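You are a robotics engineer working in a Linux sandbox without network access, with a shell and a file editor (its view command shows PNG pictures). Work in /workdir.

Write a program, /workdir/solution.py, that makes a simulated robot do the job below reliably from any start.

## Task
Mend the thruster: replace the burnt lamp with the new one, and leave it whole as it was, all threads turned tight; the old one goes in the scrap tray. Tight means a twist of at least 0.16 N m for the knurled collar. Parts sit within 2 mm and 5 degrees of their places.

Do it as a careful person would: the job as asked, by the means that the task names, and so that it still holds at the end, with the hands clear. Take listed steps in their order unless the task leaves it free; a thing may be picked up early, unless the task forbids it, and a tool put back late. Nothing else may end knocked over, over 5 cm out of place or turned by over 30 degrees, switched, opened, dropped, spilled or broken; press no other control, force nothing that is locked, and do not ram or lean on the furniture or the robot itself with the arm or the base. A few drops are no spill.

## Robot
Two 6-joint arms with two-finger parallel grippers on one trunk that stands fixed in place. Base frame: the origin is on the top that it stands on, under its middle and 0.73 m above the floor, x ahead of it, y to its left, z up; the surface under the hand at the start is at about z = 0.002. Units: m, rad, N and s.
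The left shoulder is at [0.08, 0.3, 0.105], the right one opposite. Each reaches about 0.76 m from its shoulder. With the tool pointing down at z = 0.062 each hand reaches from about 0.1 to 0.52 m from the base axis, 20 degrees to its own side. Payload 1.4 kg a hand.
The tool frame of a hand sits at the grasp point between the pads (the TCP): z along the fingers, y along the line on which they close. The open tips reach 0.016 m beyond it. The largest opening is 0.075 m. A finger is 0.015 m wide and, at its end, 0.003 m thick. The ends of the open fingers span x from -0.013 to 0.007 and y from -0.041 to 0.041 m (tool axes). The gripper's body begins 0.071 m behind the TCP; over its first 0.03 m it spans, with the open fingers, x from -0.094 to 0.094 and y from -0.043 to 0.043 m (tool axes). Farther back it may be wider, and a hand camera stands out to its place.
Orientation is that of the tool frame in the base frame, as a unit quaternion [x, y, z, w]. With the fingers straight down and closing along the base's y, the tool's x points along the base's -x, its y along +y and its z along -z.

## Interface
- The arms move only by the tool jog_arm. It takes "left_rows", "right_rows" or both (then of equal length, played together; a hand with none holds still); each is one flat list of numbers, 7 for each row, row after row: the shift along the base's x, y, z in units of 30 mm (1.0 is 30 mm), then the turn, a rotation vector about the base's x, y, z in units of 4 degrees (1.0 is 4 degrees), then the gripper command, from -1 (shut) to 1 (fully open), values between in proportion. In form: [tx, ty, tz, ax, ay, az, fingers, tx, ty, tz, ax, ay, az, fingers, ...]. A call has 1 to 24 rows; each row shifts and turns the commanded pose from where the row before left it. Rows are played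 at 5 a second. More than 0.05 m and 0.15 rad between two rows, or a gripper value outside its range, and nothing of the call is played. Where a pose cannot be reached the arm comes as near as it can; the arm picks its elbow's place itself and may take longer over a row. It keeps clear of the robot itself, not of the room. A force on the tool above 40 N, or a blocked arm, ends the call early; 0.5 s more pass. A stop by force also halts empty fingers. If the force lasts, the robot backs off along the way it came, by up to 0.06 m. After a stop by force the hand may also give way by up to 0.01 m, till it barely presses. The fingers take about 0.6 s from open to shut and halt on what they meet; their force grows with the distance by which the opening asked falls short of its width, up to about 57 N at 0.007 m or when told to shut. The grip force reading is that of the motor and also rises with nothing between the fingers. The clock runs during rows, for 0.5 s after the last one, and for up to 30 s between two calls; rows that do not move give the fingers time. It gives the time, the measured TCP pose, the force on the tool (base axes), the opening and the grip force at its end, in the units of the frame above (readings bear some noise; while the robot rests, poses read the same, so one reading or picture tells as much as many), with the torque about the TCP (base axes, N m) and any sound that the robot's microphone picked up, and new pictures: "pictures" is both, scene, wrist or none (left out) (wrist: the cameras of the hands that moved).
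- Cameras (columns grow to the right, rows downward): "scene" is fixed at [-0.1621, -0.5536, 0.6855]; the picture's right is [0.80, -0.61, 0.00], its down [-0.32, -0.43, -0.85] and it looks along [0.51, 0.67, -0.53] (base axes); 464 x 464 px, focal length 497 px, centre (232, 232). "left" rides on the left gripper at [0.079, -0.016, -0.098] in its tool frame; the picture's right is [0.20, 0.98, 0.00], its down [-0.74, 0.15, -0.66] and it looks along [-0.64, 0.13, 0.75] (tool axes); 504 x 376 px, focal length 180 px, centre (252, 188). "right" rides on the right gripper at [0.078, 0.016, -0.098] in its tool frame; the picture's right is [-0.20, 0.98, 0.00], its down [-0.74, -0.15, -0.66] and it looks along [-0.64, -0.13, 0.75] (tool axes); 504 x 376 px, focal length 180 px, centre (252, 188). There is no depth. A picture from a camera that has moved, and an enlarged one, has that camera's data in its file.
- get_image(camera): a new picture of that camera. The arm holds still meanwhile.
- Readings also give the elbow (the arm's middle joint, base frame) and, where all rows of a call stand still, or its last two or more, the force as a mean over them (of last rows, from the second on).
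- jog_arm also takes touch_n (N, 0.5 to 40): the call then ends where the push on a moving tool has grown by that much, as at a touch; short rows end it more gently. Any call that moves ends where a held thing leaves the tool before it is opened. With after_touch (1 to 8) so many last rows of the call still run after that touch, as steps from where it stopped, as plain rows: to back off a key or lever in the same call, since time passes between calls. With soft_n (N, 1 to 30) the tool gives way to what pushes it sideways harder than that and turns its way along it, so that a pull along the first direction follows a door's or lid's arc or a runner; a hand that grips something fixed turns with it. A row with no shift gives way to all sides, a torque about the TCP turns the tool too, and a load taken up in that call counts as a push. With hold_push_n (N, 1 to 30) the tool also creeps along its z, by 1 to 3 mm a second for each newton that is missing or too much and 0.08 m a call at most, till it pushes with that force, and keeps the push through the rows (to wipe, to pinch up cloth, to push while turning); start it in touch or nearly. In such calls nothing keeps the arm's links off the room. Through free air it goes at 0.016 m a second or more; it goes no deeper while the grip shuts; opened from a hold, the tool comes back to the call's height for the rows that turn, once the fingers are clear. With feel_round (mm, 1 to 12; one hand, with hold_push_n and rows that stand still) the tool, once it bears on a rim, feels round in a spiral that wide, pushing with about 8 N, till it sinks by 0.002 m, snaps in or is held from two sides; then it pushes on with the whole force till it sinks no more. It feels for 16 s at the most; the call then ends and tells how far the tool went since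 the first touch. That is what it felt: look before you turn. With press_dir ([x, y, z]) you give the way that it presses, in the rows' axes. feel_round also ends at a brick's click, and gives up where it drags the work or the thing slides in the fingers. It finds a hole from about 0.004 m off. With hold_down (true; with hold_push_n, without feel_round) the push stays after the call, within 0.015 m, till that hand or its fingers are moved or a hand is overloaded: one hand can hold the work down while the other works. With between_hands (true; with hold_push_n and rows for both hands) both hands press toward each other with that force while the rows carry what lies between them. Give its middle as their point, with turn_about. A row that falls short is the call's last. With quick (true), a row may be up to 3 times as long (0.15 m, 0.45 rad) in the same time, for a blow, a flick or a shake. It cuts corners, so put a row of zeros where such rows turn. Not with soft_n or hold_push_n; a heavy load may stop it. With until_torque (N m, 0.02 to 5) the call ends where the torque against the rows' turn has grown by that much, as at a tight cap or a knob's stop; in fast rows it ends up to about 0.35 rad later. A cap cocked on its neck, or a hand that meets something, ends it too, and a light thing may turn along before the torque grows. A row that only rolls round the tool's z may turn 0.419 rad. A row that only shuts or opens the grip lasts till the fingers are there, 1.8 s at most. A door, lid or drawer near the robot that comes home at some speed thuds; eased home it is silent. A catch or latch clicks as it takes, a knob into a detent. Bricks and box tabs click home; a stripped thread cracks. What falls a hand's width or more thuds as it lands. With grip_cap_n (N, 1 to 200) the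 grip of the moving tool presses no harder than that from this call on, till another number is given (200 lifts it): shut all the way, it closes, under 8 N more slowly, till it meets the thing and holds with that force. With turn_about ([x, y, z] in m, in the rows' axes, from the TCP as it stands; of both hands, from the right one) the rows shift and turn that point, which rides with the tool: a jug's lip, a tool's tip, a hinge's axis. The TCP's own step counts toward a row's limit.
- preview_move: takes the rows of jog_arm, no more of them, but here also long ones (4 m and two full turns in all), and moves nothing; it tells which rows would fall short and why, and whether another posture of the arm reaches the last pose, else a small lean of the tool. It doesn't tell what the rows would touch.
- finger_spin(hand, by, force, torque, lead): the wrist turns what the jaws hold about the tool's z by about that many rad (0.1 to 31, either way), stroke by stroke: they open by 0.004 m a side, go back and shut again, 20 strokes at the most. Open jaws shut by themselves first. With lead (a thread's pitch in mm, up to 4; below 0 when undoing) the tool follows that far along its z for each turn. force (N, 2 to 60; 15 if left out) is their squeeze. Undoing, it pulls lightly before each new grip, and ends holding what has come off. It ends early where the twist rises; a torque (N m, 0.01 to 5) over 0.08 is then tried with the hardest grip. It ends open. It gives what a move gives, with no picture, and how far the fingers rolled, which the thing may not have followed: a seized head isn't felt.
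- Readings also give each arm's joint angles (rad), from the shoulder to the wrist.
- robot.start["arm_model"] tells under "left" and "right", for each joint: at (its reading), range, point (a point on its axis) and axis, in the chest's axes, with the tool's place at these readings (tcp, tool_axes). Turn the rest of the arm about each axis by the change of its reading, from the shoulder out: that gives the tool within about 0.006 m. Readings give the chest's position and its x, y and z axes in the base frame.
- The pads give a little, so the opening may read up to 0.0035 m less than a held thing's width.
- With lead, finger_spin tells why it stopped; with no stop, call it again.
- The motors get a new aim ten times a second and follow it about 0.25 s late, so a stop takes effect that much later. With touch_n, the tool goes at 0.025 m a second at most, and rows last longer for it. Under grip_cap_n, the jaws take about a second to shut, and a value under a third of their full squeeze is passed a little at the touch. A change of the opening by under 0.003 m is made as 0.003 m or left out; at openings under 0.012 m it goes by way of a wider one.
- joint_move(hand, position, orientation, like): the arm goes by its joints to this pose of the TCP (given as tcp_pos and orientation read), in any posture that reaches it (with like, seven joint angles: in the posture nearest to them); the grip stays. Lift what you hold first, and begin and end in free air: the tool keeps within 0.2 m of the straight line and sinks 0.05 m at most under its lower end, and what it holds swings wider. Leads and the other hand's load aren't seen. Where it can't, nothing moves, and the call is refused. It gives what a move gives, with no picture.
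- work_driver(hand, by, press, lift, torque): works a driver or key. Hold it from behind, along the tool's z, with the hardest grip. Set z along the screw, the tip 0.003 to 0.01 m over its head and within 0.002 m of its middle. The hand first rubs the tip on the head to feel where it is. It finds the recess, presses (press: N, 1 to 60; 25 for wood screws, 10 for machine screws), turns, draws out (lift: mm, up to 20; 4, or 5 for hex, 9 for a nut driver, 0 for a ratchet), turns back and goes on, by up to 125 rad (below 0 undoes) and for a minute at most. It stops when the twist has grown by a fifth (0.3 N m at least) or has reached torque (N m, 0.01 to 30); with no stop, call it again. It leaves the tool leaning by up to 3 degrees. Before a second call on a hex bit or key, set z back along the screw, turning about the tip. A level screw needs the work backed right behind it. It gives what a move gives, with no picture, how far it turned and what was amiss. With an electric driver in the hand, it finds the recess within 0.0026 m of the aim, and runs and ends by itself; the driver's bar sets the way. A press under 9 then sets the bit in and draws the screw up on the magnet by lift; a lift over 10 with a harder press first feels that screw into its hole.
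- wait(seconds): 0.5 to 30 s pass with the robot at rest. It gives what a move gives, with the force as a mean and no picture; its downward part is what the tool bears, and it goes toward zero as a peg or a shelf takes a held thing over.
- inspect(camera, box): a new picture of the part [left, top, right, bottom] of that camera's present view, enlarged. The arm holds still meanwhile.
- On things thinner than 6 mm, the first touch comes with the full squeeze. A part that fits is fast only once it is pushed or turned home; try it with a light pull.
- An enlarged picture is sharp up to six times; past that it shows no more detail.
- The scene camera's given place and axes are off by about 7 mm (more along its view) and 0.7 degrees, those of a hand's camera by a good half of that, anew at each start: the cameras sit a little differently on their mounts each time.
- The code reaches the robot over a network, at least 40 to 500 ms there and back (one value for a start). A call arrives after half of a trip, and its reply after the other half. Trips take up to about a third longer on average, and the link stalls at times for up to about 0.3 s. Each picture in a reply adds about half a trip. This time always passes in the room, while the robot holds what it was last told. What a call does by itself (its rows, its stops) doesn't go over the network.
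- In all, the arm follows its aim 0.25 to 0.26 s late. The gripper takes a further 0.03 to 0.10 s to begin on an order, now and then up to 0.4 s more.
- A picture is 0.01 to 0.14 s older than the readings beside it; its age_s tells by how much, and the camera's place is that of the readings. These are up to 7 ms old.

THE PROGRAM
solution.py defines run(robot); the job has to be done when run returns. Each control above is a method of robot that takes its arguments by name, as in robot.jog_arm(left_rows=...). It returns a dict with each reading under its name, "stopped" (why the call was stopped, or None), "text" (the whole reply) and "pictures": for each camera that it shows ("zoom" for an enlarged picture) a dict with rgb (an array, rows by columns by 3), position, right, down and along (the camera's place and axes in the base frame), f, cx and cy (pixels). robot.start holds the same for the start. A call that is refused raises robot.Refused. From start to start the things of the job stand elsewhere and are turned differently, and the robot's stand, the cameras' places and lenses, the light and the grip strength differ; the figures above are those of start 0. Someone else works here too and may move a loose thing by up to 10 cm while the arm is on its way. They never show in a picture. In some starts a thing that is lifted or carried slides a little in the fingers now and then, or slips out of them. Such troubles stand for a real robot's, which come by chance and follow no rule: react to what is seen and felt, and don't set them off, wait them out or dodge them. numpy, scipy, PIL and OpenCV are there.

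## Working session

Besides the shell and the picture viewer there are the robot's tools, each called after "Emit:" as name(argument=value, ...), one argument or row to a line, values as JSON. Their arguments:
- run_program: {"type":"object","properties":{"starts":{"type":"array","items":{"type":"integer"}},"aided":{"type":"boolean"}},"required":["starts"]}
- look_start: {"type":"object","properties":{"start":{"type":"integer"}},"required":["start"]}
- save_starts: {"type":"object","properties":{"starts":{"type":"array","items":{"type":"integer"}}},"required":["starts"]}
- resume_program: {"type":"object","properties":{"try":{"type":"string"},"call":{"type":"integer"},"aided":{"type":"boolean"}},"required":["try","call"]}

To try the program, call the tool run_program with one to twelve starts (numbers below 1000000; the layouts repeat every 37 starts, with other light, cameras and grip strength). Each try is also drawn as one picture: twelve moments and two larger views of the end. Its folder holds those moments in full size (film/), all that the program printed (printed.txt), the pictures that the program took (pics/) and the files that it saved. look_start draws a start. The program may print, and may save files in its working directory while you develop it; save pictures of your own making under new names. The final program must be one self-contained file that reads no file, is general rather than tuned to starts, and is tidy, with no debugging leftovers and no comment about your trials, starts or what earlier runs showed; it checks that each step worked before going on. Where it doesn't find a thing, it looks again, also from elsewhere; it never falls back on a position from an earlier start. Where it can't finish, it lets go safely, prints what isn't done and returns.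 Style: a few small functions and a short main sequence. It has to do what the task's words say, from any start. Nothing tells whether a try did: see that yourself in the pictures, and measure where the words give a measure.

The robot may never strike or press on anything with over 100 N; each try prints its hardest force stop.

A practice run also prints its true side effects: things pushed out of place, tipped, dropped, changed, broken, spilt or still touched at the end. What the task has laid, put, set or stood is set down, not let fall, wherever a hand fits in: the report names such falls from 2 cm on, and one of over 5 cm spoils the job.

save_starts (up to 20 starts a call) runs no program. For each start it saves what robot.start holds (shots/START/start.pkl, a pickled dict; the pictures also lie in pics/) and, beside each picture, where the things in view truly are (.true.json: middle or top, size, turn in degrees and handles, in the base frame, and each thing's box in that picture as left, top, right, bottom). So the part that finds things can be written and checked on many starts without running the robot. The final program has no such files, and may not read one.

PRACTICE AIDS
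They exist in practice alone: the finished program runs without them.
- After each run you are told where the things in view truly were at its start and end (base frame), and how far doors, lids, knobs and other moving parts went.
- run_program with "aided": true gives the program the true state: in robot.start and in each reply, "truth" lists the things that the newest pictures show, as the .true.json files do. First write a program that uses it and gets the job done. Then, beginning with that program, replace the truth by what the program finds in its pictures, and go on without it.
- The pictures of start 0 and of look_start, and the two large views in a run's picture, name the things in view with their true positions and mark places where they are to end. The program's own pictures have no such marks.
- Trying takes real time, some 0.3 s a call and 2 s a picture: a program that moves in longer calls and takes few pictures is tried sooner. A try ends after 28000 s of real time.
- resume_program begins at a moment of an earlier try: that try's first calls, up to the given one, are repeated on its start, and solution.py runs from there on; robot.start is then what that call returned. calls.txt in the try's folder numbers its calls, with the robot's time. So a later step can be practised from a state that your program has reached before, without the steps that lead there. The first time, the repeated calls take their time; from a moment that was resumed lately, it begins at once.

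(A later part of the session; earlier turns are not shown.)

```bash
cd /workdir; sed -n 1,560p dev/prog.py
```

```text
"""Replaces the thruster's burnt lamp, with the left arm.

The arm's readings are off by degrees, so the hand camera takes its bearings from the ruling of the cutting mat.
The round parts are measured by laying their outlines on enlarged pictures, both at rest and in the hand.
A pose is a 4 x 4 matrix; that of a part sits at the middle of its foot, that of the neck at its top.
"""
from collections import namedtuple
from operator import itemgetter

import cv2
import numpy as np
from scipy.optimize import least_squares
from scipy.spatial.transform import Rotation as Rot

MAT_Z, CELL, NECK_Z, TRAY_FLOOR_Z, TRAVEL_Z = 0.002, 0.01, 0.114, 0.0065, 0.178
UP = np.array([0.0, 0.0, 1.0])
PLAN = np.dstack(np.meshgrid(np.arange(0.05, 0.62, 0.002), np.arange(-0.2, 0.48, 0.002), 0.0, indexing="ij"))

# The hand, in the tool's axes. It leans outward at work, since the wrist can't point it straight down that high.
CAMERA_AT = np.array([0.0786, -0.0164, -0.0975])
CAMERA_AXES = Rot.from_quat([-0.2722, -0.2212, 0.5913, 0.7262]).as_matrix()
TIP_CORNER, PAD = np.array([0.005, 0.0015, 0.016]), np.array([0, 0, 0.016])
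HULL = np.array([(x, y, z) for x in np.linspace(-0.094, 0.094, 9) for y in (-0.045, 0, 0.045) for z in (-0.071, -0.13)]
                + [(x, y, -0.19) for x in (-0.08, 0) for y in (-0.04, 0.04)]
                + [t * CAMERA_AT + (1 - t) * PAD for t in (0.2, 0.4, 0.6, 0.8)])
OPEN, LEAN, LEANS = 0.075, np.radians(15), np.radians(range(-50, 51, 10))
WRIST, STRETCH, ELBOW = np.array([0, 0, -0.2]), 0.458, 0.075

# Where the hand goes to look round: distance and bearing from the shoulder, and spin.
LOOKOUTS = [(0.2, -5, 0), (0.2, -25, 0), (0.23, -55, 0), (0.3, -25, 0), (0.3, 0, 0), (0.22, -40, 90), (0.33, -45, 70),
            (0.32, -55, 0), (0.36, -35, 0), (0.3, -15, -70), (0.2, -20, -70), (0.17, 0, 0), (0.17, -20, 60)]

# Colours as log red/green, log blue/green and log brightness, each less the mat's, and how far they may stray.
RED = (1.3, -0.39, -0.2), (0.4, 0.25, 0.9)
ORANGE = (0.87, -1.0, -0.1), (0.3, 0.45, 0.9)
BRASS = (0.55, -1.2, -0.3), (0.25, 0.4, 0.9)
GREEN = (-0.55, -0.75, -0.75), (0.4, 0.3, 0.7)
CREAM = (0.33, -0.65, 0.55), (0.25, 0.45, 0.6)
PALE = (0.29, -0.35, 0.4), (0.2, 0.2, 0.7)
SOOT = (0.42, -0.5, -1.1), (0.25, 0.25, 0.6)

# Sections of the round parts, as (radius, height) from the foot's inside round the outside to the top's inside.
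LAMP = np.array([(0, 0), (9.95, 0), (9.95, 18.05), (9.7, 18.6), (0, 18.6)]) / 1000
CAGE = np.array([(10.5, 5), (10.5, 0), (15.05, 0), (15.05, 13.95), (13, 13.95)]) / 1000
DOME = np.array([(16.5, 5), (16.5, 0), (21.05, 0), (21.05, 3), (18.05, 3)]
                + [(18.05 * np.cos(a), 18.3 + 16.8 * np.sin(a)) for a in np.radians(range(0, 91, 5))]) / 1000
COLLAR = np.array([(22.3, 5), (22.3, 0), (27.5, 0), (27.5, 13.9), (26, 15.5), (18.25, 15.5), (18.25, 13)]) / 1000
HEAD = np.r_[COLLAR[:5], [(0.01805, 0.0155)], DOME[5:] + [0, 0.0075]]
NECK = np.array([(0, -8.1), (22, -8.1), (22, -1.1), (21, 0), (10.25, 0), (10.25, -5)]) / 1000

# colours: by the height at which they show; grip: the pads' ends over the foot; seat: the foot over the neck's top in
# the whole thruster; rests: the tilts at which the part can lie when it has toppled.
Part = namedtuple("Part", "profile radius height colours grip seat rests")
PARTS = {
    "neck": Part(NECK, 0.022, 0, {-0.003: BRASS}, 0, 0, ()),
    "head": Part(HEAD, 0.0275, 0.043, {0.026: ORANGE}, 0, -0.0075, ()),
    "burnt lamp": Part(LAMP, 0.01, 0.0186, {0.01: SOOT}, 0.0115, -0.0083, (90,)),
    "new lamp": Part(LAMP, 0.01, 0.0186, {0.003: GREEN, 0.018: CREAM}, 0.0115, -0.0083, (90, 180)),
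    "cage": Part(CAGE, 0.015, 0.022, {0.01: PALE}, 0.005, 0, (90, 170)),
    "dome": Part(DOME, 0.021, 0.035, {0.018: ORANGE}, 0.009, 0, (156,)),
    "collar": Part(COLLAR, 0.0275, 0.0155, {0.015: PALE}, 0.004, -0.0075, (90, 180)),
}
THREAD = 0.006
SHARE = itemgetter(1)


class Trouble(Exception):
    """The job can't go on."""


class Missed(Exception):
    """A part is not where the hand needs it; the step has to begin again."""


# ---------------------------------------------------------------- geometry

def turn(rotvec):
    return Rot.from_rotvec(rotvec).as_matrix()


def frame(place, axes=np.eye(3)):
    pose = np.eye(4)
    pose[:3, :3], pose[:3, 3] = axes, place
    return pose


def camera_pose(picture):
    axes = np.transpose([picture["right"], picture["down"], picture["along"]])
    return frame(picture["position"], Rot.from_matrix(axes).as_matrix())


def apply(pose, points):
    return np.asarray(points) @ pose[:3, :3].T + pose[:3, 3]


def gap(a, b):
    """The shift and the turn that lead from one pose to another."""
    return np.r_[b[:3, 3] - a[:3, 3], Rot.from_matrix(b[:3, :3] @ a[:3, :3].T).as_rotvec()]


def moved(pose, step):
    step = np.r_[step, 0, 0, 0]
    return frame(pose[:3, 3] + step[:3], turn(step[3:6]) @ pose[:3, :3])


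def apart(a, b):
    return np.linalg.norm(np.asarray(a)[..., :2] - np.asarray(b)[..., :2], axis=-1)


def tilt(pose):
    return np.arccos(np.clip(pose[2, 2], -1, 1))


def resting(part, place, axes=np.eye(3)):
    """The pose of a part that is turned like this and touches a level top, with its middle over this place."""
    drop = np.r_[part.profile, [(0, part.height)]] @ [np.hypot(*axes[:2, 2]), -axes[2, 2]]
    return frame(place + UP * drop.max() - axes[:, 2] * [1, 1, 0] * part.height / 2, axes)


def toppled(part, place):
    """The ways in which a part may lie at this place."""
    return [resting(part, place, turn(UP * heading) @ turn([0, angle, 0])) for angle in np.radians(part.rests)
            for heading in np.linspace(0, 2 * np.pi, int(24 * np.sin(angle) + 1), endpoint=False)]


def jostled(pose, hinge):
    """Poses near this one: higher, lower and tipped about the hinge."""
    return [moved(pose, [0, 0, rise, *angle * hinge]) for rise in np.linspace(-0.009, 0.009, 7)
            for angle in np.radians([0, -10, 10, -20, 20])]


# ---------------------------------------------------------------- pictures

def blur(image, sigma):
    return cv2.GaussianBlur(np.asarray(image, np.float32), (0, 0), sigma)


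def lookup(image, uv):
    uv = uv.astype(np.float32)
    return cv2.remap(image, uv[..., 0], uv[..., 1], cv2.INTER_LINEAR)


def peaks(values, places, spacing, least):
    """The places of the three highest peaks, the highest first."""
    top = (values == cv2.dilate(values, np.ones((spacing, spacing)))) & (values > least)
    return places[top][np.argsort(-values[top])[:3]]


class View:
    """A picture and the pose of its camera."""

    def __init__(self, picture, pose):
        self.rgb, self.f, self.pose = picture["rgb"], picture["f"], pose
        self.centre = np.array([picture["cx"], picture["cy"]]) - 0.5
        self.size = np.array(self.rgb.shape[1::-1])

    def ray(self, uv):
        return self.pose[:3, :3] @ np.r_[(uv - self.centre) / self.f, 1]

    def pixel(self, points):
        local = (np.asarray(points) - self.pose[:3, 3]) @ self.pose[:3, :3]
        return local[..., :2] / np.maximum(local[..., 2:], 1e-3) * self.f + self.centre

    def sample(self, image, points):
        return lookup(np.asarray(image, np.float32), self.pixel(points))

    def mat(self):
        r, g, b = np.moveaxis(blur(self.rgb, 1.5), -1, 0)
        return (b > 1.22 * r) & (b > 1.06 * g) & (g > 1.04 * r) & (b > 30)

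    def likeness(self, colour):
        logs = np.log(blur(self.rgb, 0.6) + 8)
        r, g, b = np.moveaxis(logs - np.median(logs[self.mat()], axis=0), -1, 0)
        return np.exp(-(((np.dstack([r - g, b - g, (r + g + b) / 3]) - colour[0]) / colour[1]) ** 2).sum(-1))


def fit_to_ruling(view, origin):
    """Refines the view's pose on the mat's ruling; origin is a crossing of two bold lines.
    Returns how far the bold lines lie from where origin puts them, or None without a sure fit."""
    mask = cv2.erode(view.mat().astype(np.float32), np.ones((5, 5)))
    grey = np.log(view.rgb.sum(-1) + 30.0)
    lines = mask * np.clip(grey - blur(grey * mask, view.f / 45) / (blur(mask, view.f / 45) + 1e-6), -0.15, 0.25)
    ahead = (view.pose[:3, 3] + 0.3 * view.pose[2, 3] * view.pose[:3, 2])[:2]
    middle = origin + np.round((ahead - origin) / (5 * CELL)) * 5 * CELL
    ticks = np.arange(-240, 240) * CELL / 8
    offsets = np.meshgrid(ticks, ticks, indexing="ij")
    plane = np.dstack([offsets[0] + middle[0], offsets[1] + middle[1], 0 * offsets[0] + MAT_Z])
    k, nodes = 2 * np.pi / CELL, plane[4::8, 4::8]

    def phase(step, where):
        eye, rays = view.pose[:3, 3] + step[:3], (nodes[where] - view.pose[:3, 3]) @ turn(step[3:]).T
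        return k * (eye + rays * (MAT_Z - eye[2]) / rays[:, 2:] - nodes[where])[:, :2]

    for rough in (True, True, False, False):
        flat, seen = view.sample(lines, plane), view.sample(mask, plane)
        good = blur(seen, 6)[4::8, 4::8] > 0.6
        if good.sum() < 60:
            return None
        waves = np.dstack([(blur(flat * np.cos(k * a), 7) - 1j * blur(flat * np.sin(k * a), 7))[4::8, 4::8] * good
                           for a in offsets])
        if rough:  # the change of phase between neighbouring cells doesn't wrap round
            i, j = np.nonzero(good[:-1, :-1])
            near, far = (np.r_[i, i], np.r_[j, j]), (np.r_[i + 1, i], np.r_[j, j + 1])
            wave = waves[far] * waves[near].conj()
            weight, first = np.abs(wave) ** 0.5, np.zeros(6)
            miss = lambda s: np.r_[(weight * (phase(s, far) - phase(s, near) - np.angle(wave))).ravel(), 100 * s[:2]]
        else:
            wave = waves[good]
            wave = wave / np.maximum(np.abs(wave), np.percentile(np.abs(wave), 70) + 1e-9)
            mean = np.angle(wave.sum(0))
            weight, first = np.abs(wave), np.r_[mean / k, 0, 0, 0, 0]
            miss = lambda s: (weight * (phase(s, good) - mean - np.angle(wave / np.exp(1j * mean)))).ravel()
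        weight = np.minimum(weight / (np.percentile(weight, 70) + 1e-9), 1)
        fit = least_squares(miss, first, loss="cauchy", f_scale=0.05 if rough else 0.15, x_scale=[0.2] * 3 + [1] * 3)
        view.pose = moved(view.pose, fit.x)
    if (np.abs(wave.sum(0)) < 0.85 * np.abs(wave).sum(0)).any():
        return None
    flat, inner = view.sample(blur(lines, 1.3), plane), cv2.erode(np.float32(seen > 0.9), np.ones((7, 7)))
    fifths = lambda image: image[::8].sum(1).reshape(-1, 5).sum(0)
    ridges = [fifths((2 * f - np.roll(f, 3, 0) - np.roll(f, -3, 0)) * w) / (fifths(w) + 1)
              for f, w in ((flat, inner), (flat.T, inner.T))]
    return ((np.argmax(np.multiply(ridges, [1.15, 1, 1, 1, 1]), axis=1) + 2) % 5 - 2) * CELL


def eye_from_fingertips(view, width):
    """The camera's place on the hand, from a view (in the tool's axes) of the dark fingertips over the mat."""
    blue = cv2.resize(blur(view.rgb[..., 2], 0.7), None, fx=4, fy=4, interpolation=cv2.INTER_CUBIC)
    rows, columns = (np.indices(blue.shape) - 1.5) / 4
    middle, half, rays = TIP_CORNER * [1, 0, 1], np.array([0, width / 2 + TIP_CORNER[1], 0]), []
    for side in (-1, 1):
        tip = view.pixel(middle + side * half) + [0, 15]
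        for reach in (60, 14):
            near = (abs(columns - tip[0]) < reach) & (abs(rows - tip[1]) < reach)
            dark = near & (blue <= np.percentile(blue[near], [4, 60]).mean())
            _, labels, stats, _ = cv2.connectedComponentsWithStats(dark.astype(np.uint8))
            finger = labels == 1 + stats[1:, 4].argmax()
            top = rows[finger].min()
            tip = np.array([columns[finger & (rows < top + 2.5)].mean(), top])
        rays.append(view.ray(tip))
    depth, miss = np.linalg.lstsq(np.c_[-rays[0], rays[1]], 2 * half, rcond=None)[:2]
    return middle - depth @ rays / 2 if miss.sum() < 0.001 ** 2 else None


def hidden(profile, points, eye):
    """Which points, given like the eye in a part's axes, lie behind that part."""
    outer = profile[profile[:, 0].argmax():profile[:, 1].argmax() + 1]
    way = (eye - points) / np.linalg.norm(eye - points, axis=1, keepdims=True)
    path = points[:, None] + way[:, None] * np.geomspace(0.001, 0.08, 50)[:, None]
    solid = np.interp(path[..., 2], outer[:, 1], outer[:, 0], left=0, right=0)
    return (np.hypot(path[..., 0], path[..., 1]) < solid - 0.0002).any(1)


def outline(profile, eye):
    """Points on a round part's rims and flanks as the eye sees them, with their directions, in the part's axes."""
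    bearing, distance = np.arctan2(eye[1], eye[0]), np.hypot(*eye[:2])
    ring = lambda r, z, a: np.c_[r * np.cos(a + bearing), r * np.sin(a + bearing), z + 0 * a]
    sides = np.diff(profile, axis=0)
    ways, points, tangents = sides / np.linalg.norm(sides, axis=1, keepdims=True), [], []
    for (r, z), side, last, way in zip(profile[1:], sides[1:], ways, ways[1:]):
        n = round(np.hypot(*side) * 1000)
        a = np.linspace(0, 2 * np.pi, int(r * 6000), endpoint=False)
        facing = [dz * (distance * np.cos(a) - r) > dr * (eye[2] - z) for dr, dz in (last, way)]
        a = a[(facing[0] != facing[1]) | (last @ way < 0.98)]
        points.append(ring(r, z, a))
        tangents.append(ring(1, 0, a + np.pi / 2))
        grazing = (r + (eye[2] - z) * way[0] / way[1]) / distance if way[1] > 0 else 1
        for sign in (-1, 1) if n and abs(grazing) < 1 else ():
            t, a = (np.arange(n) + 0.5) / n, np.full(n, sign * np.arccos(grazing))
            points.append(ring(r + side[0] * t, z + side[1] * t, a))
            tangents.append(ring(*way, a))
    return np.vstack(points), np.vstack(tangents)


def trace(view, profile, pose, others):
    """An outline as far as the view shows it: its points in the part's axes, their pixels and normals."""
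    eye = view.pose[:3, 3]
    points, tangents = outline(profile, apply(np.linalg.inv(pose), eye))
    uv = view.pixel(apply(pose, points))
    along = view.pixel(apply(pose, points + 1e-4 * tangents)) - uv
    seen = ((uv > 2) & (uv < view.size - 3)).all(1)
    for other, place in [(profile, pose), *others]:
        back = np.linalg.inv(place)
        seen &= ~hidden(other, apply(back @ pose, points), apply(back, eye))
    normals = along[:, ::-1] * [1, -1] / np.linalg.norm(along, axis=1, keepdims=True)
    return points[seen], uv[seen], normals[seen]


def edges(view, sigma, uv, normals):
    """The change of colour across an outline at the pixels uv[point, trial]; the mat's ruling doesn't count."""
    soft = blur(np.sqrt(view.rgb + 10.0) * 20, sigma)
    amid_mat = cv2.erode(cv2.dilate(np.float32(view.mat()), np.ones((9, 9))), np.ones((19, 19)))
    across, down = (lookup(cv2.Sobel(soft, cv2.CV_32F, *way) / 8, uv) for way in ((1, 0), (0, 1)))
    nx, ny = normals.T[:, :, None, None]
    square, aslant = np.linalg.norm([across * nx + down * ny, down * nx - across * ny], axis=-1)
    return np.maximum(square - 0.7 * aslant, 0) * sigma * (1 - lookup(amid_mat, uv))


def snap(view, profile, guess, others, loose):
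    """Draws an outline onto the nearest edges; only a loose part may rise or tilt.
    Returns its pose and the share of the outline that was found."""
    posed = lambda s: moved(guess, [*0.01 * s[:3] * [1, 1, loose], *0.1 * loose * guess[:3, :2] @ s[3:]])
    pose, step = guess, np.zeros(5)
    for window in (5, 3, 2, 1.5):
        points, uv, normals = trace(view, profile, pose, others)
        if len(points) < 40:
            return guess, 0
        offsets = np.arange(-window, window + 0.01, 0.125)
        strength = edges(view, 1.0, uv[:, None] + normals[:, None] * offsets[:, None], normals)
        best = (strength * np.exp(-0.5 * (offsets / window) ** 2 * (window > 2))).argmax(1)
        peak = strength.max(1) * (best > 0) * (best < len(offsets) - 1)
        goal, weight = uv + normals * offsets[best, None], np.clip(peak / 4 - 0.4, 0, 1)
        miss = lambda s: ((view.pixel(apply(posed(s), points)) - goal) * normals).sum(1)
        step = least_squares(lambda s: np.r_[weight * miss(s), 0.5 * s], step, loss="cauchy", f_scale=0.25 * window).x
        pose = posed(step)
    return pose, np.mean(np.minimum(3 * weight, 1) * (abs(miss(step)) < 0.8))


def rough_fits(view, profile, guess, reach, others):
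    """The poses within reach of the guess at which an outline about meets the picture's edges, and how well."""
    points, _, normals = trace(view, profile, guess, others)
    if len(points) < 40:
        return []
    ticks = np.linspace(-reach, reach, 49)
    shifts = np.dstack(np.meshgrid(ticks, ticks, 0))
    pace = max(1.5, reach / 24 * view.f / np.linalg.norm(guess[:3, 3] - view.pose[:3, 3]))
    strength = edges(view, pace, view.pixel(apply(guess, points)[:, None] + shifts.reshape(-1, 3)), normals)
    match = (strength / (strength + 6)).mean(0).reshape(49, 49)
    return [(moved(guess, top[:3]), top[3]) for top in peaks(match, np.dstack([shifts, match]), 5, 0.7 * match.max())]


def fit_part(view, profile, guesses, reach, others, loose):
    """The pose near any of the guesses that suits the picture best, and the share of its outline that was found."""
    rough = sorted((fit for guess in guesses for fit in rough_fits(view, profile, guess, reach, others)), key=SHARE)
    return max((snap(view, profile, start, others, loose) for start, _ in [(guesses[0], 0)] + rough[-8:]), key=SHARE)


def coloured_spots(view, part, z, cells):
    """The places, among these cells of PLAN, where patches of the part's colours and size suggest that it stands or
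    lies at this height. Islands, which have mat or tray all round them, count most."""
    ground = view.sample(view.mat() | (view.likeness(RED) > 0.2), PLAN + UP * (z + part.height / 2))
    _, labels, boxes, _ = cv2.connectedComponentsWithStats(np.uint8(ground < 0.5))
    islands = (boxes[labels, 2:4].max(-1) * 0.002 < 2 * (part.radius + part.height)) & (z < NECK_Z / 2)
    flats = [view.sample(view.likeness(colour), PLAN + UP * (z + height)) for height, colour in part.colours.items()]
    patches = np.min([blur(flat, part.radius * 300) - blur(flat, part.radius * 900) for flat in flats], 0)
    merit = patches + blur(islands * (1 + 4 * sum(flats)), part.radius * 400)
    return peaks(merit, PLAN + UP * z, 15, np.where(cells, 0.03, np.inf))


def green_end_down(view, pose):
    """The new lamp's outline fits either way round: turns its pose so that the green end is the foot."""
    part = PARTS["new lamp"]
    ends = apply(pose, [0 * UP, part.height * UP])
    near = np.linalg.norm(ends - view.pose[:3, 3], axis=1).argmin()
    r, g, b = view.sample(blur(view.rgb, 3), ends[None])[0, near]
    return pose if (g > 1.25 * r) == (near == 0) else pose @ frame(part.height * UP, turn([np.pi, 0, 0]))


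def tray_in(view):
    """The middle of the tray's floor, if the view shows the whole tray."""
    red = view.sample(view.likeness(RED), PLAN + UP * 0.013) > 0.3
    for blob in cv2.findContours(red.astype(np.uint8), cv2.RETR_EXTERNAL, cv2.CHAIN_APPROX_NONE)[0]:
        (column, row), sides, _ = cv2.minAreaRect(blob)
        if 0.072 < min(sides) * 0.002 < 0.125 and 0.092 < max(sides) * 0.002 < 0.145:
            return PLAN[round(row), round(column)] + UP * TRAY_FLOOR_Z
    return None


# ---------------------------------------------------------------- the arm

class Arm:
    """The arm's kinematics."""

    def __init__(self, model, chest):
        self.used = np.any(model["axis"], axis=1)
        axes, points, self.home, self.range = (np.array(model[k])[self.used] for k in ("axis", "point", "at", "range"))
        self.axes, self.points = axes / np.linalg.norm(axes, axis=1, keepdims=True), points + chest
        self.tool = frame(np.add(model["tcp"], chest), Rot.from_matrix(np.transpose(model["tool_axes"])).as_matrix())

    def chain(self, q):
        pose, links = np.eye(4), []
        for axis, point, angle in zip(self.axes, self.points, q - self.home):
            links.append((pose[:3, :3] @ axis, apply(pose, point)))
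            axes = turn(axis * angle)
            pose = pose @ frame(point - axes @ point, axes)
        return pose @ self.tool, links

    def pose(self, q):
        return self.chain(q)[0]

    def motors(self, q):
        return np.array([point for _, point in self.chain(q)[1]])

    def joints(self, pose, q):
        for _ in range(30):
            now, links = self.chain(q)
            jacobian = np.array([np.r_[np.cross(axis, now[:3, 3] - point), axis] for axis, point in links]).T
            step = np.linalg.solve(jacobian, gap(now, pose))
            q = q + step * min(1, 0.4 / (np.abs(step).max() + 1e-12))
            q[2] = max(q[2], 0.5)  # the elbow keeps its bend
            if np.abs(step).max() < 1e-4:
                break
        return q


class Hand:
    """The left hand in the mat's frame. q are the joints as read, aim as commanded; bias makes either true."""

    def __init__(self, robot):
        self.robot, self.arm = robot, Arm(robot.start["arm_model"]["left"], robot.start["chest position"])
        self.shoulder, self.mount = self.arm.points[0, :2], frame(CAMERA_AT, CAMERA_AXES)
        self.lens, self.origin = robot.start["pictures"]["left"], None
        self.bias, self.jaws, self.idle = np.zeros(6), 1.0, 0.0
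        self.read(robot.start)
        self.aim, self.camera_to_tool = self.q, np.linalg.inv(camera_pose(self.lens)) @ self.pose

    def read(self, reply):
        pose = frame(reply["left_tcp_pos"], Rot.from_quat(reply["left_orientation"]).as_matrix())
        self.q = self.arm.joints(pose, np.array(reply["left_joint angles"])[self.arm.used])
        self.width, self.force, self.torque = reply["left_width"], reply["left_force"][2], reply["left_ft_torque"][2]

    @property
    def pose(self):
        return self.arm.pose(self.q + self.bias)

    @property
    def goal(self):
        return self.arm.pose(self.aim + self.bias)

    def stance(self, place, spin=0.0, lean=LEAN):
        """The pose with the pads' ends at this place, leaning outward and then spun about the vertical."""
        out = place[:2] - self.shoulder
        axes = turn(UP * (np.arctan2(out[1], out[0]) + spin)) @ turn([0, np.pi - lean, 0])
        return frame(place - axes @ PAD, axes)

    def overhead(self, pose):
        """The way-point over a pose: high enough to clear the thruster, and not too near the shoulder."""
        pad = apply(pose, PAD)
        outward = (pad[:2] - self.shoulder) * max(0, 0.17 / apart(pad, self.shoulder) - 1)
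        return moved(pose, [*outward, max(0, TRAVEL_Z - pad[2])])

    def too_far(self, pose):
        return np.linalg.norm(apply(pose, WRIST) - [*self.shoulder, self.arm.points[1, 2]]) > STRETCH

    def can_reach(self, pose):
        if self.too_far(pose):
            return False
        q = self.arm.joints(pose, self.arm.home) - self.bias
        return (q > self.arm.range[:, 0] + 0.03).all() and (q < self.arm.range[:, 1] - 0.03).all()

    def reach(self, pose, near):
        """The joint readings for this pose; the tool leans farther outward where the arm's limits demand it."""
        out, q = np.r_[pose[:2, 3] - self.shoulder, 0], near + self.bias
        for _ in range(150):
            if not self.too_far(pose):
                q = self.arm.joints(pose, q)
                if q[3] - self.bias[3] < self.arm.range[3, 1] - 0.015:
                    return q - self.bias
            pose = moved(pose, np.r_[0, 0, 0, 0.005 * np.cross(out, UP) / np.linalg.norm(out)])
        raise Trouble("a place is out of reach")

    def follow(self, poses, rest=0, **options):
        """Plays a row for each pose, or several for a long step. Returns whether the arm got through them."""
        rows, aim = [], self.aim
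        for pose in poses:
            last, aim = self.arm.pose(aim), self.reach(pose, aim)
            step = gap(last, self.arm.pose(aim))
            n = int(max(np.linalg.norm(step[:3]) / 0.04, np.linalg.norm(step[3:]) / 0.14)) + 1
            rows += [*step[:3] / n / 0.03, *np.degrees(step[3:]) / n / 4, self.jaws] * n
        rows, self.aim = [float(x) for x in rows + [0, 0, 0, 0, 0, 0, self.jaws] * rest], aim
        for first in range(0, len(rows), 7 * 24):
            reply = self.robot.jog_arm(left_rows=rows[first:first + 7 * 24], pictures="none", **options)
            self.read(reply)
            if reply["stopped"] or "out of reach" in reply["text"]:
                self.aim = self.q
                return False
        return True

    def move(self, pose, pace=0.025):
        start, self.aim = self.pose, self.q
        step = gap(start, pose)
        n = int(max(np.linalg.norm(step[:3]) / pace, np.linalg.norm(step[3:]) / 0.11)) + 1
        through = self.follow([moved(start, step * (i + 1) / n) for i in range(n)], rest=1)
        self.idle += 0.2 * through * (self.force - self.idle)
        return through

    def swing(self, centre, angle, rise=0.0, **options):
        """Turns the hand about the vertical through centre; it rises during the first rows."""
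        start, n = moved(self.goal, -centre), int(abs(angle) / 0.12) + 1
        return self.follow([frame(centre + UP * rise * min(1, i / 3), turn(UP * angle * i / n)) @ start
                            for i in range(1, n + 1)], **options)

    def settle(self, pose, within=0.0007, watch=False):
        """Makes up for what the soft joints fall short, unless something is in the way.
        The joints' play doesn't show in their readings, so for a close fit the camera has to watch."""
        for _ in range(10):
            if watch:
                self.look()
            miss = gap(self.pose, pose)
            there = np.hypot(*miss[:2]) < within and abs(miss[2]) < 0.001 and np.linalg.norm(miss[3:]) < 0.015
            if there or self.force > self.idle + 8:
                return
            self.follow([moved(self.goal, 0.8 * miss)])

    def steer(self, pose, step, patience=2):
        """Goes straight up or down to the pose, step by step, till something bears against it so many times.
        Returns the height that is left."""
        way = np.sign(gap(self.pose, pose)[2])
        load = way * (self.idle - self.force)
        for _ in range(60):
            miss = gap(self.pose, pose)
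            if way * miss[2] < 0 or patience == 0:
                break
            ahead = 0 if load > 3 else way * min(step, max(0.002, way * miss[2] / 2))
            if not self.follow([moved(self.goal, np.r_[0.5 * miss[:2], ahead, 0.3 * miss[3:]])]):
                break
            load = way * (self.idle - self.force)
            patience -= load > 3 and way * (miss[2] - gap(self.pose, pose)[2]) < 0.0007
        return way * gap(self.pose, pose)[2]

    def grip(self, width, force=20):
        self.jaws = 2 * min(width, OPEN) / OPEN - 1
        self.follow([], rest=4, grip_cap_n=force)

    def view(self, picture):
        self.q = self.arm.joints(camera_pose(picture) @ self.camera_to_tool, self.q)
        return View(picture, self.pose @ self.mount)

    def look(self):
        """A whole picture; where it shows enough of the mat, it corrects the hand's pose."""
        view = self.view(self.robot.get_image(camera="left")["pictures"]["left"])
        off = fit_to_ruling(view, np.zeros(2) if self.origin is None else self.origin)
        view.sure = off is not None
        if not view.sure:
            view.pose = self.pose @ self.mount
            return view
        if self.origin is None:
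            self.origin, off = off, 0
        view.pose[:2, 3] -= off
        self.bias = self.arm.joints(view.pose @ np.linalg.inv(self.mount), self.q + self.bias) - self.q
        return view

    def zoom(self, points):
        """An enlarged picture that takes in these points."""
        whole = View(self.lens, self.pose @ self.mount)
        uv = whole.pixel(points)
        half = whole.size / 2 * np.clip((np.ptp(uv, axis=0) / whole.size).max(), 1 / 6, 1)
        middle = np.clip((uv.min(0) + uv.max(0)) / 2, half, whole.size - half)
        box = [round(x) for x in np.r_[middle - half, middle + half]]
        return self.view(self.robot.inspect(camera="left", box=box)["pictures"]["zoom"])

    def find_eye(self):
        view = self.zoom(apply(self.pose, [PAD + [0, y, 0] for y in (-0.06, 0.06)]))
        view.pose = frame(CAMERA_AT, CAMERA_AXES)
        return eye_from_fingertips(view, self.width)


# ---------------------------------------------------------------- the bench

class Bench:
    """Where the things are: at has the parts' poses, stack names those on the thruster, hold is the held one's pose
```

```bash
cd /workdir; sed -n 560,1080p dev/prog.py
```

```text
    """Where the things are: at has the parts' poses, stack names those on the thruster, hold is the held one's pose
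    in the tool's axes, and bare marks the cells of PLAN that were seen as bare mat."""

    def __init__(self, hand):
        self.hand, self.at, self.tray = hand, {}, None
        self.stack, self.held, self.hold = ["neck", "burnt lamp", "cage", "dome", "collar"], None, None
        self.least_width, self.bare = 0, np.zeros(PLAN.shape[:2], bool)

    def place(self, name):
        return self.at[name][:3, 3]

    def seat(self, name):
        return self.place("neck") + UP * PARTS[name].seat

    def lying(self):
        return [name for name in self.at if self.place(name)[2] < NECK_Z / 2]

    def move_thruster(self, place):
        for name in self.stack:
            self.at[name] = frame([*place[:2], self.place(name)[2] if name in self.at else NECK_Z + PARTS[name].seat])

    def measure(self, name, reach=0.005, guess=None, loose=False, rivals=()):
        """Looks for a part near its last place or a guess, and notes where it is. Returns whether it was there.
        Where the guess fits poorly, the rivals are tried, and for a loose part the poses next to it."""
        hand, part = self.hand, PARTS[name]
        if self.held:
            self.at[self.held] = hand.pose @ self.hold
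        guess = self.at[name] if guess is None else guess
        rim = (part.radius + reach) * np.array([(np.cos(a), np.sin(a), 0) for a in np.arange(0, 6.2, 0.5)])
        view = hand.zoom(apply(guess, np.r_[rim - UP * 0.004, rim + UP * (part.height + 0.002)]))
        others = [(PARTS[other].profile, pose) for other, pose in self.at.items()
                  if other != name and apart(pose[:3, 3], guess[:3, 3]) < 0.08]
        pose, share = fit_part(view, part.profile, [guess], reach, others, loose)
        rivals = [*rivals, *jostled(guess, hand.pose[:3, 1])] if loose else rivals
        if rivals and share < 0.52:
            pose, share = max((pose, share), fit_part(view, part.profile, rivals, reach, others, True), key=SHARE)
        if share < (0.5 if tilt(pose) > tilt(guess) + 0.5 else 0.4):
            return False
        self.at[name] = pose
        if name == self.held:
            self.hold = np.linalg.inv(hand.pose) @ pose
        elif name == "new lamp" and (loose or rivals):
            self.at[name] = green_end_down(view, pose)
        return True

    def corners(self):
        """The near right and the far left corner of the mat, with a margin. The leaflet and the wall stand there."""
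        rows, columns = self.bare.sum(1), self.bare.sum(0)
        mat = PLAN[rows > rows.max() / 5][:, columns > columns.max() / 5, :2]
        return mat[0, 0] - 0.05, mat[-1, -1] + 0.05

    def vacant(self, name):
        """The cells of PLAN, short of the leaflet and the wall, that no other part takes."""
        others = [apart(PLAN, self.place(other)) > 0.024 for other in self.lying() if other != name]
        return np.all([(PLAN[..., :2] < self.corners()[1]).all(-1), *others], axis=0)

    def room(self, pose):
        """How far the hand, and its camera's line of sight, stay from all but the things between the fingers."""
        hull, (near, far) = apply(pose, HULL), self.corners()
        lying = [(self.place(name), 0.03, 0.05) for name in self.lying()] + [(self.tray, 0.06, 0.03)]
        columns = [(self.place("neck"), 0.03, 0.165), (self.place("neck"), 0.06, 0.04), (self.hand.shoulder, 0.06, 0.2)]
        columns += [column for column in lying if apart(column[0], apply(pose, PAD)) > 0.025]
        gaps = [apart(hull[hull[:, 2] < top], middle).min(initial=1) - radius for middle, radius, top in columns]
        return min(*gaps, *far - hull[:, :2].max(0), hull[hull[:, 2] < 0.1, 1].min(initial=1) - near[1])

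    def ease(self, pose):
        """The room for the whole arm, up to 25 mm, on its way down to a pose on the bench; -1 where it can't go."""
        hand = self.hand
        if apply(pose, HULL)[:, 2].min() < 0.009 or not all(map(hand.can_reach, (pose, moved(pose, UP * 0.035)))):
            return -1
        low, high = (hand.arm.motors(hand.reach(stop, hand.arm.home)) for stop in (pose, hand.overhead(pose)))
        elbow = self.corners()[1][1] - ELBOW - max(low[2, 1], high[2, 1])
        wrist = max(apart(low[4], self.place("neck")) - 0.1, 3 * (low[4, 2] - 0.175))
        return min(self.room(pose), elbow, wrist, 0.025)

    def best_spin(self, place):
        """The hand's spin for work at this place."""
        spins = np.radians(range(-105, 106, 15)) if place[2] < NECK_Z / 2 else [0]
        return max(spins, key=lambda spin: self.ease(self.hand.stance(place + UP * 0.005, spin)) - 0.003 * abs(spin))

    def travel(self, pose):
        """Takes the hand to a pose by way of the height that clears the thruster, unwinding it for a wide turn."""
        hand, way = self.hand, [pose]
        shift, spin = np.linalg.norm(gap(hand.pose, pose).reshape(2, 3) * [[1, 1, 0], [1, 1, 1]], axis=1)
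        if shift > 0.02 or spin > 0.5:
            way = [hand.overhead(hand.pose), hand.overhead(pose), pose]
        if spin > 1.6:
            way.insert(1, hand.stance((apply(way[0], PAD) + apply(way[1], PAD)) / 2))
        for stop in way:
            if np.abs(gap(hand.pose, stop)).max() > 0.002 and not hand.move(stop):
                self.feel_held()
                raise Trouble("the arm was stopped on its way")

    def lose(self, name):
        """Forgets where a part is, so that it will be searched for; the collar can't stray from its thread."""
        if name != "collar" or name not in self.stack:
            self.at.pop(name, None)
            self.stack = [other for other in self.stack if other != name]

    def feel_held(self):
        if self.held and self.hand.width < self.least_width:
            name, self.held = self.held, None
            self.lose(name)
            raise Missed(f"the {name} slipped out of the fingers")

    def see_held(self):
        """Measures the held part. Returns whether it sits in the fingers about as it was meant to."""
        self.feel_held()
        meant = np.linalg.inv(self.hand.stance(UP * PARTS[self.held].grip))
        return (self.measure(self.held, 0.005, loose=True) and abs(self.hold[2, 3] - meant[2, 3]) < 0.005
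                and np.linalg.norm(self.hold[:3, 2] - meant[:3, 2]) < 0.14)

    def carrying(self, place, spin=0.0, lean=None):
        """The hand's pose that has the held part's foot at this place.
        Unless the hand's lean is given, it rights the part as far as it safely can."""
        axes = self.hand.stance(place, spin, LEAN if lean is None else lean)[:3, :3]
        if lean is None:
            axes = turn(np.clip(np.cross(axes @ self.hold[:3, 2], UP), -0.25, 0.25)) @ axes
        return frame(place - axes @ self.hold[:3, 3], axes)

    def lookouts(self):
        """Views of the bench from one place after another."""
        for radius, *angles in LOOKOUTS:
            bearing, spin, lean = np.radians([*angles, 12])
            out = radius * np.array([np.cos(bearing), np.sin(bearing)])
            self.travel(self.hand.stance(np.r_[self.hand.shoulder + out, 0.185], spin, lean))
            view = self.hand.look()
            if view.sure:
                self.bare |= view.sample(view.mat(), PLAN + UP * MAT_Z) > 0.5
                yield view

    def spot_thruster(self, view, name):
        """Tries the places at which the view shows the colour of the thruster's topmost part."""
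        spots = coloured_spots(view, PARTS[name], NECK_Z + PARTS[name].seat, self.vacant(name))
        found = any(self.measure(name, 0.014, frame(spot)) for spot in spots)
        if found:
            self.move_thruster(self.at.pop(name)[:3, 3])
        return found

    def spot(self, view, name):
        """Tries the places at which the view shows a loose part's colours, on the bench and on the thruster."""
        part = PARTS[name]
        for spot in coloured_spots(view, part, MAT_Z, self.vacant(name)):
            if self.tray is not None and apart(spot, self.tray) < 0.04:
                spot[2] = TRAY_FLOOR_Z
            if self.measure(name, 0.014, frame(spot), rivals=toppled(part, spot) if "neck" in self.at else ()):
                return True
        aloft = coloured_spots(view, part, NECK_Z, apart(PLAN, self.place("neck")) < 0.02) if "neck" in self.at else ()
        return any(self.measure(name, 0.014, frame(spot), True, toppled(part, spot)) for spot in aloft)

    def search(self, name):
        spot = self.spot_thruster if name == "head" or name in self.stack else self.spot
        if not any(spot(view, name) for view in self.lookouts()):
            raise Trouble(f"the {name} is nowhere to be seen")

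    def search_tray(self):
        self.tray = next((tray for tray in map(tray_in, self.lookouts()) if tray is not None), None)
        if self.tray is None:
            raise Trouble("the scrap tray is nowhere to be seen")

    def free_spots(self):
        """Places on the bare mat with room for a part and the hand, the best and nearest to the thruster first."""
        bare = cv2.morphologyEx(self.bare.astype(np.uint8), cv2.MORPH_CLOSE, np.ones((4, 4)))
        for name in set(self.at) - {self.held}:
            bare[apart(PLAN, self.place(name)) < 0.035] = 0
        bare[apart(PLAN, self.tray) < 0.06] = 0
        clear = cv2.distanceTransform(bare, cv2.DIST_L2, 5)[::5, ::5] * 0.002
        spots = PLAN[::5, ::5] + UP * MAT_Z
        usable = (clear > 0.04) & (abs(apart(spots, self.hand.shoulder) - 0.33) < 0.11)
        if not usable.any():
            raise Trouble("the mat has no room for a part")
        merits = [min(free, 0.055) + min(self.room(self.hand.stance(spot + UP * 0.005)), 0.04) / 2
                  - 0.05 * apart(spot, self.place("neck")) for spot, free in zip(spots[usable], clear[usable])]
        return spots[usable][np.argsort(merits)[::-1]]


# ---------------------------------------------------------------- the job

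def survey(bench):
    """Finds the camera's place on the hand, the thruster, the new lamp, the tray and the bare mat."""
    hand, eyes, eye = bench.hand, [], None
    hand.move(hand.stance(np.r_[hand.pose[:2, 3], 0.195], lean=np.radians(20)))
    for count, view in enumerate(bench.lookouts(), 1):
        if "neck" not in bench.at:
            bench.spot_thruster(view, "head")
        if "new lamp" not in bench.at:
            bench.spot(view, "new lamp")
        if bench.tray is None:
            bench.tray = tray_in(view)
        if eye is None and (new := hand.find_eye()) is not None:
            eye = next(((new + old) / 2 for old in eyes if np.linalg.norm(new - old) < 0.0008), None)
            eyes.append(new)
        if count > 3 and eye is not None and bench.tray is not None and {"neck", "new lamp"} <= set(bench.at):
            hand.mount = frame(eye, CAMERA_AXES)
            hand.look()
            return
    raise Trouble("not all of them are to be seen")


def close_in(bench, name, grasp):
    """Brings the open fingers round a part, looking at it on the way."""
    hand, part = bench.hand, PARTS[name]
    grasp, clear = moved(grasp, -bench.place(name)), part.height + 0.008 - part.grip
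    over = lambda rise: moved(grasp, bench.place(name) + UP * rise)
    bench.travel(over(max(0.04, clear + 0.015)))
    hand.grip(2 * part.radius + 0.018)
    for rise, reach in ((clear, 0.014), (0.004, 0.006), (0, 0.005)):
        hand.look()
        if not bench.measure(name, reach, loose=name == "collar" or name not in bench.stack):
            hand.move(moved(hand.pose, UP * 0.02))
            bench.search("head" if name == "collar" and name in bench.stack else name)
            raise Missed(f"the {name} has moved")
        hand.move(over(rise), 0.01) if rise else hand.settle(over(0))


def shut_on(bench, name, force=20):
    hand, radius = bench.hand, PARTS[name].radius
    hand.grip(0, force)
    if not 1.5 * radius < hand.width < 2 * radius + 0.004:
        hand.grip(hand.width + 0.013)
        bench.lose(name)
        raise Missed(f"the fingers haven't shut on the {name}")
    bench.held, bench.hold, bench.least_width = name, np.linalg.inv(hand.pose) @ bench.at[name], hand.width - 0.005


def let_go(bench):
    name, bench.held = bench.held, None
    bench.at[name] = bench.hand.pose @ bench.hold
    bench.hand.grip(bench.hand.width + 0.013)


def stroke_span(bench):
    """How far the hand can swing each way while it holds the collar."""
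    hand, place = bench.hand, bench.seat("collar") + UP * (THREAD + 0.01)
    spans = np.radians([60, 50, 40, 30])
    return next((a for a in spans if all(hand.can_reach(hand.stance(place, s)) for s in (-a, a))), spans[-1])


def regrip(bench, spin, force=20):
    """Lets go of the collar, swings back and grips it anew. Returns how far it stands above its seat."""
    hand = bench.hand
    let_go(bench)
    axes = hand.stance(bench.place("collar"), spin)[:3, :3] @ hand.pose[:3, :3].T
    hand.swing(bench.place("collar"), Rot.from_matrix(axes).as_rotvec()[2])
    hand.look()
    if not bench.measure("collar", 0.008, frame([*bench.place("neck")[:2], bench.place("collar")[2]]), loose=True):
        raise Trouble("the collar can't be made out on the neck")
    bench.move_thruster(bench.place("collar"))
    hand.settle(hand.stance(bench.place("collar") + UP * PARTS["collar"].grip, spin), 0.001)
    shut_on(bench, "collar", force)
    return bench.place("collar")[2] - bench.seat("collar")[2]


def unscrew(bench):
    """Turns the collar, stroke by stroke, till a light pull lifts it."""
    hand, span, force = bench.hand, stroke_span(bench), 20
    close_in(bench, "collar", hand.stance(bench.place("collar") + UP * PARTS["collar"].grip, -span))
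    shut_on(bench, "collar", force)
    height = bench.place("collar")[2] - bench.seat("collar")[2]
    for _ in range(30):
        near_end = height + 0.002 * span / np.pi > THREAD - 0.0001
        hand.swing(bench.place("collar"), 2 * span, 0.003, **{"until_torque": 0.25} if near_end else {})
        if near_end and hand.steer(moved(hand.pose, UP * 0.007), 0.002) < 0.002:
            hand.swing(bench.place("collar"), -span)
            return
        before, height = height, regrip(bench, -span, force)
        force = 20 if height > before + 0.0002 else 35
    raise Trouble("the collar doesn't come off")


def lift(bench):
    hand, name = bench.hand, bench.held
    goal = bench.carrying(bench.place(name)) if name in bench.stack else hand.pose
    left = hand.steer(moved(goal, UP * 0.035), 0.005)
    bench.feel_held()
    if left > 0.01:
        raise Trouble(f"the {name} is stuck")
    bench.stack = [other for other in bench.stack if other != name]
    bench.see_held()


def hover(bench, place):
    """Carries the held part over a place on the bench. Returns what the camera sees there."""
    bench.travel(bench.hand.stance(place + UP * 0.095, bench.best_spin(place)))
    return bench.hand.look()


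def set_down(bench, place, spin, lean=None):
    """Lowers the held part onto a level top, upright unless the hand's lean is given."""
    hand, name, part = bench.hand, bench.held, PARTS[bench.held]

    def over(rise):
        pose = bench.carrying(place, spin, lean)
        return moved(pose, resting(part, place, (pose @ bench.hold)[:3, :3])[:3, 3] - place + UP * rise)

    bench.travel(over(0.02))
    hand.look()
    bench.see_held()
    left = hand.steer(over(-0.002), 0.005)
    bench.feel_held()
    if left > 0.009:
        raise Trouble(f"something is in the way of the {name}")
    let_go(bench)
    hand.move(moved(hand.pose, UP * 0.05), 0.012)
    hand.look()
    axis = bench.at[name][:3, 2]
    rest = min(np.radians([0, *part.rests]), key=lambda angle: abs(angle - tilt(bench.at[name])))
    guess = resting(part, place, turn(UP * np.arctan2(axis[1], axis[0])) @ turn([0, rest, 0]))
    if not bench.measure(name, 0.012, guess, rest > 0, toppled(part, place)):
        bench.lose(name)


def bare_spot(bench, choose):
    """Carries the held part over the free spot that choose picks, having seen that it is still bare."""
    while True:
        place = choose(bench.free_spots())
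        view, near = hover(bench, place), apart(PLAN, place) < 0.028
        if view.sample(view.mat(), PLAN + UP * MAT_Z)[near].mean() > 0.93:
            return place
        bench.bare[near] = False


def park(bench):
    """Stands the held part on the bare mat."""
    place = bare_spot(bench, lambda spots: spots[0])
    set_down(bench, place, bench.best_spin(place))


def grasp_across(bench, name):
    """The grasp across a toppled part from which the hand can turn it farthest toward upright."""
    hand, axis = bench.hand, bench.at[name][:3, 2]
    middle = bench.place(name) + axis * min(PARTS[name].profile[:, 1].max() / 2, 0.012)
    middle[2] = max(middle[2], MAT_Z + 0.012)
    grasps = [hand.stance(middle, spin, lean) @ frame([0.012 * max(-lean, 0), 0, 0.005])
              for spin in np.radians(range(-120, 121, 10)) for lean in LEANS[1:-1]]
    ups = [hand.stance(middle, 0, lean)[2, :3] for lean in LEANS[[1, -2]]]
    return max((grasp for grasp in grasps if abs(axis @ grasp[:3, 1]) < 0.1),
               key=lambda grasp: 200 * min(bench.ease(grasp), 0.008) + max(ups @ grasp[:3, :3].T @ axis))


def turn_over(bench, name):
    """Takes a toppled part with the hand leaning one way, and lays it down with the hand leaning the other way."""
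    hand, part = bench.hand, PARTS[name]
    close_in(bench, name, grasp_across(bench, name))
    shut_on(bench, name)
    lift(bench)

    def laying(place, spin, lean):
        axes = (hand.stance(place, spin, lean) @ bench.hold)[:3, :3]
        return bench.carrying(resting(part, place, axes)[:3, 3], spin, lean)

    def shortfall(lean):
        pose = laying(PLAN[0, 0] + UP * MAT_Z, 0, lean)
        rests, too_low = np.radians([0, *part.rests]), apply(pose, HULL)[:, 2].min() < 0.01
        return min(rests + 2 * abs(rests - tilt(pose @ bench.hold))) + 9 * too_low

    def merit(berth):
        place, spin = berth
        next_grasp = hand.stance(place + UP * 0.01, spin, -np.clip(lean, -0.69, 0.69))
        return 10 * min(bench.ease(laying(place, spin, lean)), 0.01) + min(bench.ease(next_grasp), 0.01)

    def best_berth(spots):
        return max(((place, spin) for place in spots for spin in np.radians([-100, -80, 80, 100])), key=merit)

    lean = min(LEANS, key=shortfall)
    place = bare_spot(bench, lambda spots: best_berth(spots[::len(spots) // 40 + 1])[0])
    set_down(bench, *best_berth([place]), lean)


def pick_up(bench, name):
    if name not in bench.at:
        bench.search(name)
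    if tilt(bench.at[name]) > 0.5:
        turn_over(bench, name)
        raise Missed(f"the {name} lay toppled")
    if name == "collar" and name in bench.stack:
        unscrew(bench)
    else:
        place = bench.place(name)
        close_in(bench, name, bench.hand.stance(place + UP * PARTS[name].grip, bench.best_spin(place)))
        shut_on(bench, name)
    lift(bench)


def scrap(bench):
    """Stands the held part in the tray."""
    for _ in range(4):
        tray = tray_in(hover(bench, bench.tray))
        if tray is None:
            bench.search_tray()
        elif apart(tray, bench.tray) > 0.015:
            bench.tray = tray
        else:
            return set_down(bench, tray, bench.best_spin(bench.tray))
    raise Trouble("the scrap tray can't be reached")


def see_thruster(bench):
    """Measures the neck, or the dome where that hides it."""
    name = "dome" if "dome" in bench.stack else "neck"
    if not bench.measure(name, 0.012):
        bench.search(name)
        return False
    if name == "neck" or apart(bench.place(name), bench.place("neck")) > 0.002:
        bench.move_thruster(bench.place(name))
    return True


def lower_onto_neck(bench, rest):
    """Lowers the held part along the neck's axis till its foot rests so far over the neck's top.
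    Where it catches, the next try aims a little to one side."""
    hand, name = bench.hand, bench.held
    clear = {"dome": 0.03, "collar": 0.042}.get(name, 0.02)
    for tries in range(10):
        aside = 0.0005 * (tries > 1) * np.array([np.cos(2.4 * tries), np.sin(2.4 * tries), 0])
        over = lambda height: bench.carrying(bench.place("neck") + aside + UP * height)
        bench.travel(over(clear))
        hand.look()
        if not bench.see_held():
            park(bench)
            raise Missed(f"the {name} sat askew in the fingers")
        if see_thruster(bench):
            hand.settle(over(clear), 0.0012)
            left = hand.steer(over(rest - 0.002), 0.003, patience=5)
            bench.feel_held()
            if left < 0.004:
                return
            hand.steer(over(clear), 0.006)
    raise Trouble(f"the {name} doesn't go down to its place")


def mount(bench):
    """Seats the held part on the thruster and checks that it is centred."""
    hand, name = bench.hand, bench.held
    lower_onto_neck(bench, PARTS[name].seat)
    let_go(bench)
    hand.move(moved(hand.pose, UP * 0.045), 0.01)
    hand.look()
    if not bench.measure(name, guess=frame(bench.seat(name))) or apart(bench.place(name), bench.place("neck")) > 0.002:
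        bench.lose(name)
        raise Missed(f"the {name} is not on its seat")
    bench.stack.append(name)


def nip_up(bench, span, idle):
    """Turns the collar in small steps. Returns whether it has come to its stop with a firm twist."""
    twists = []
    for _ in range(int(2 * span / 0.07)):
        bench.hand.swing(bench.place("collar"), -0.07)
        twists.append(bench.hand.torque - idle)
        if np.sum(np.array(twists) > 0.33) > 1 or np.sum(np.array(twists) > 0.2) > 6:
            return True
    return False


def screw_on(bench):
    """Sets the held collar on the thread and turns it tight."""
    hand, span, height = bench.hand, stroke_span(bench), THREAD
    lower_onto_neck(bench, PARTS["collar"].seat + THREAD)
    bench.stack.append("collar")
    bench.at["collar"] = hand.pose @ bench.hold
    hand.swing(bench.place("collar"), -span, until_torque=0.25)
    idle = [hand.torque]
    for _ in range(30):
        height = regrip(bench, span, 20 if height > 0.002 else 35)
        if height > 0.0011:
            hand.swing(bench.place("collar"), -2 * span, -0.002, until_torque=0.25)
            idle.append(hand.torque)
        elif nip_up(bench, span, np.median(idle)):
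            let_go(bench)
            hand.move(moved(hand.pose, UP * 0.06), 0.01)
            return
    raise Trouble("the collar doesn't turn tight")


def carry(bench, name, deliver):
    """Picks a part up and delivers it; begins again where it has moved, slipped or come to sit askew."""
    for _ in range(12):
        try:
            pick_up(bench, name)
            return deliver(bench)
        except Missed as miss:
            print(f"Once more: {miss}.")
    raise Trouble(f"the {name} keeps getting away")


def withdraw(bench):
    """Sets down what the hand still holds and takes it clear of the work."""
    hand = bench.hand
    try:
        if bench.held and bench.held not in bench.stack:
            park(bench)
    except (Trouble, Missed) as trouble:
        print(f"Can't set the part down: {trouble}.")
    hand.grip(hand.width + 0.013)
    hand.move(moved(hand.pose, UP * max(0, 0.21 - hand.pose[2, 3])), 0.012)


STEPS = [
    ("find the thruster, the new lamp and the scrap tray", survey),
    ("take the collar off", carry, "collar", park),
    ("take the dome off", carry, "dome", park),
    ("take the cage off", carry, "cage", park),
    ("put the burnt lamp in the scrap tray", carry, "burnt lamp", scrap),
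    ("put the new lamp in", carry, "new lamp", mount),
    ("put the cage back", carry, "cage", mount),
    ("put the dome back", carry, "dome", mount),
    ("screw the collar tight", carry, "collar", screw_on),
]


def run(robot):
    bench = Bench(Hand(robot))
    for number, (what, step, *arguments) in enumerate(STEPS):
        try:
            step(bench, *arguments)
        except (Trouble, robot.Refused) as trouble:
            print(f"Can't {what}: {trouble}. Not done:", "; ".join(left[0] for left in STEPS[number:]))
            break
    withdraw(bench)
```

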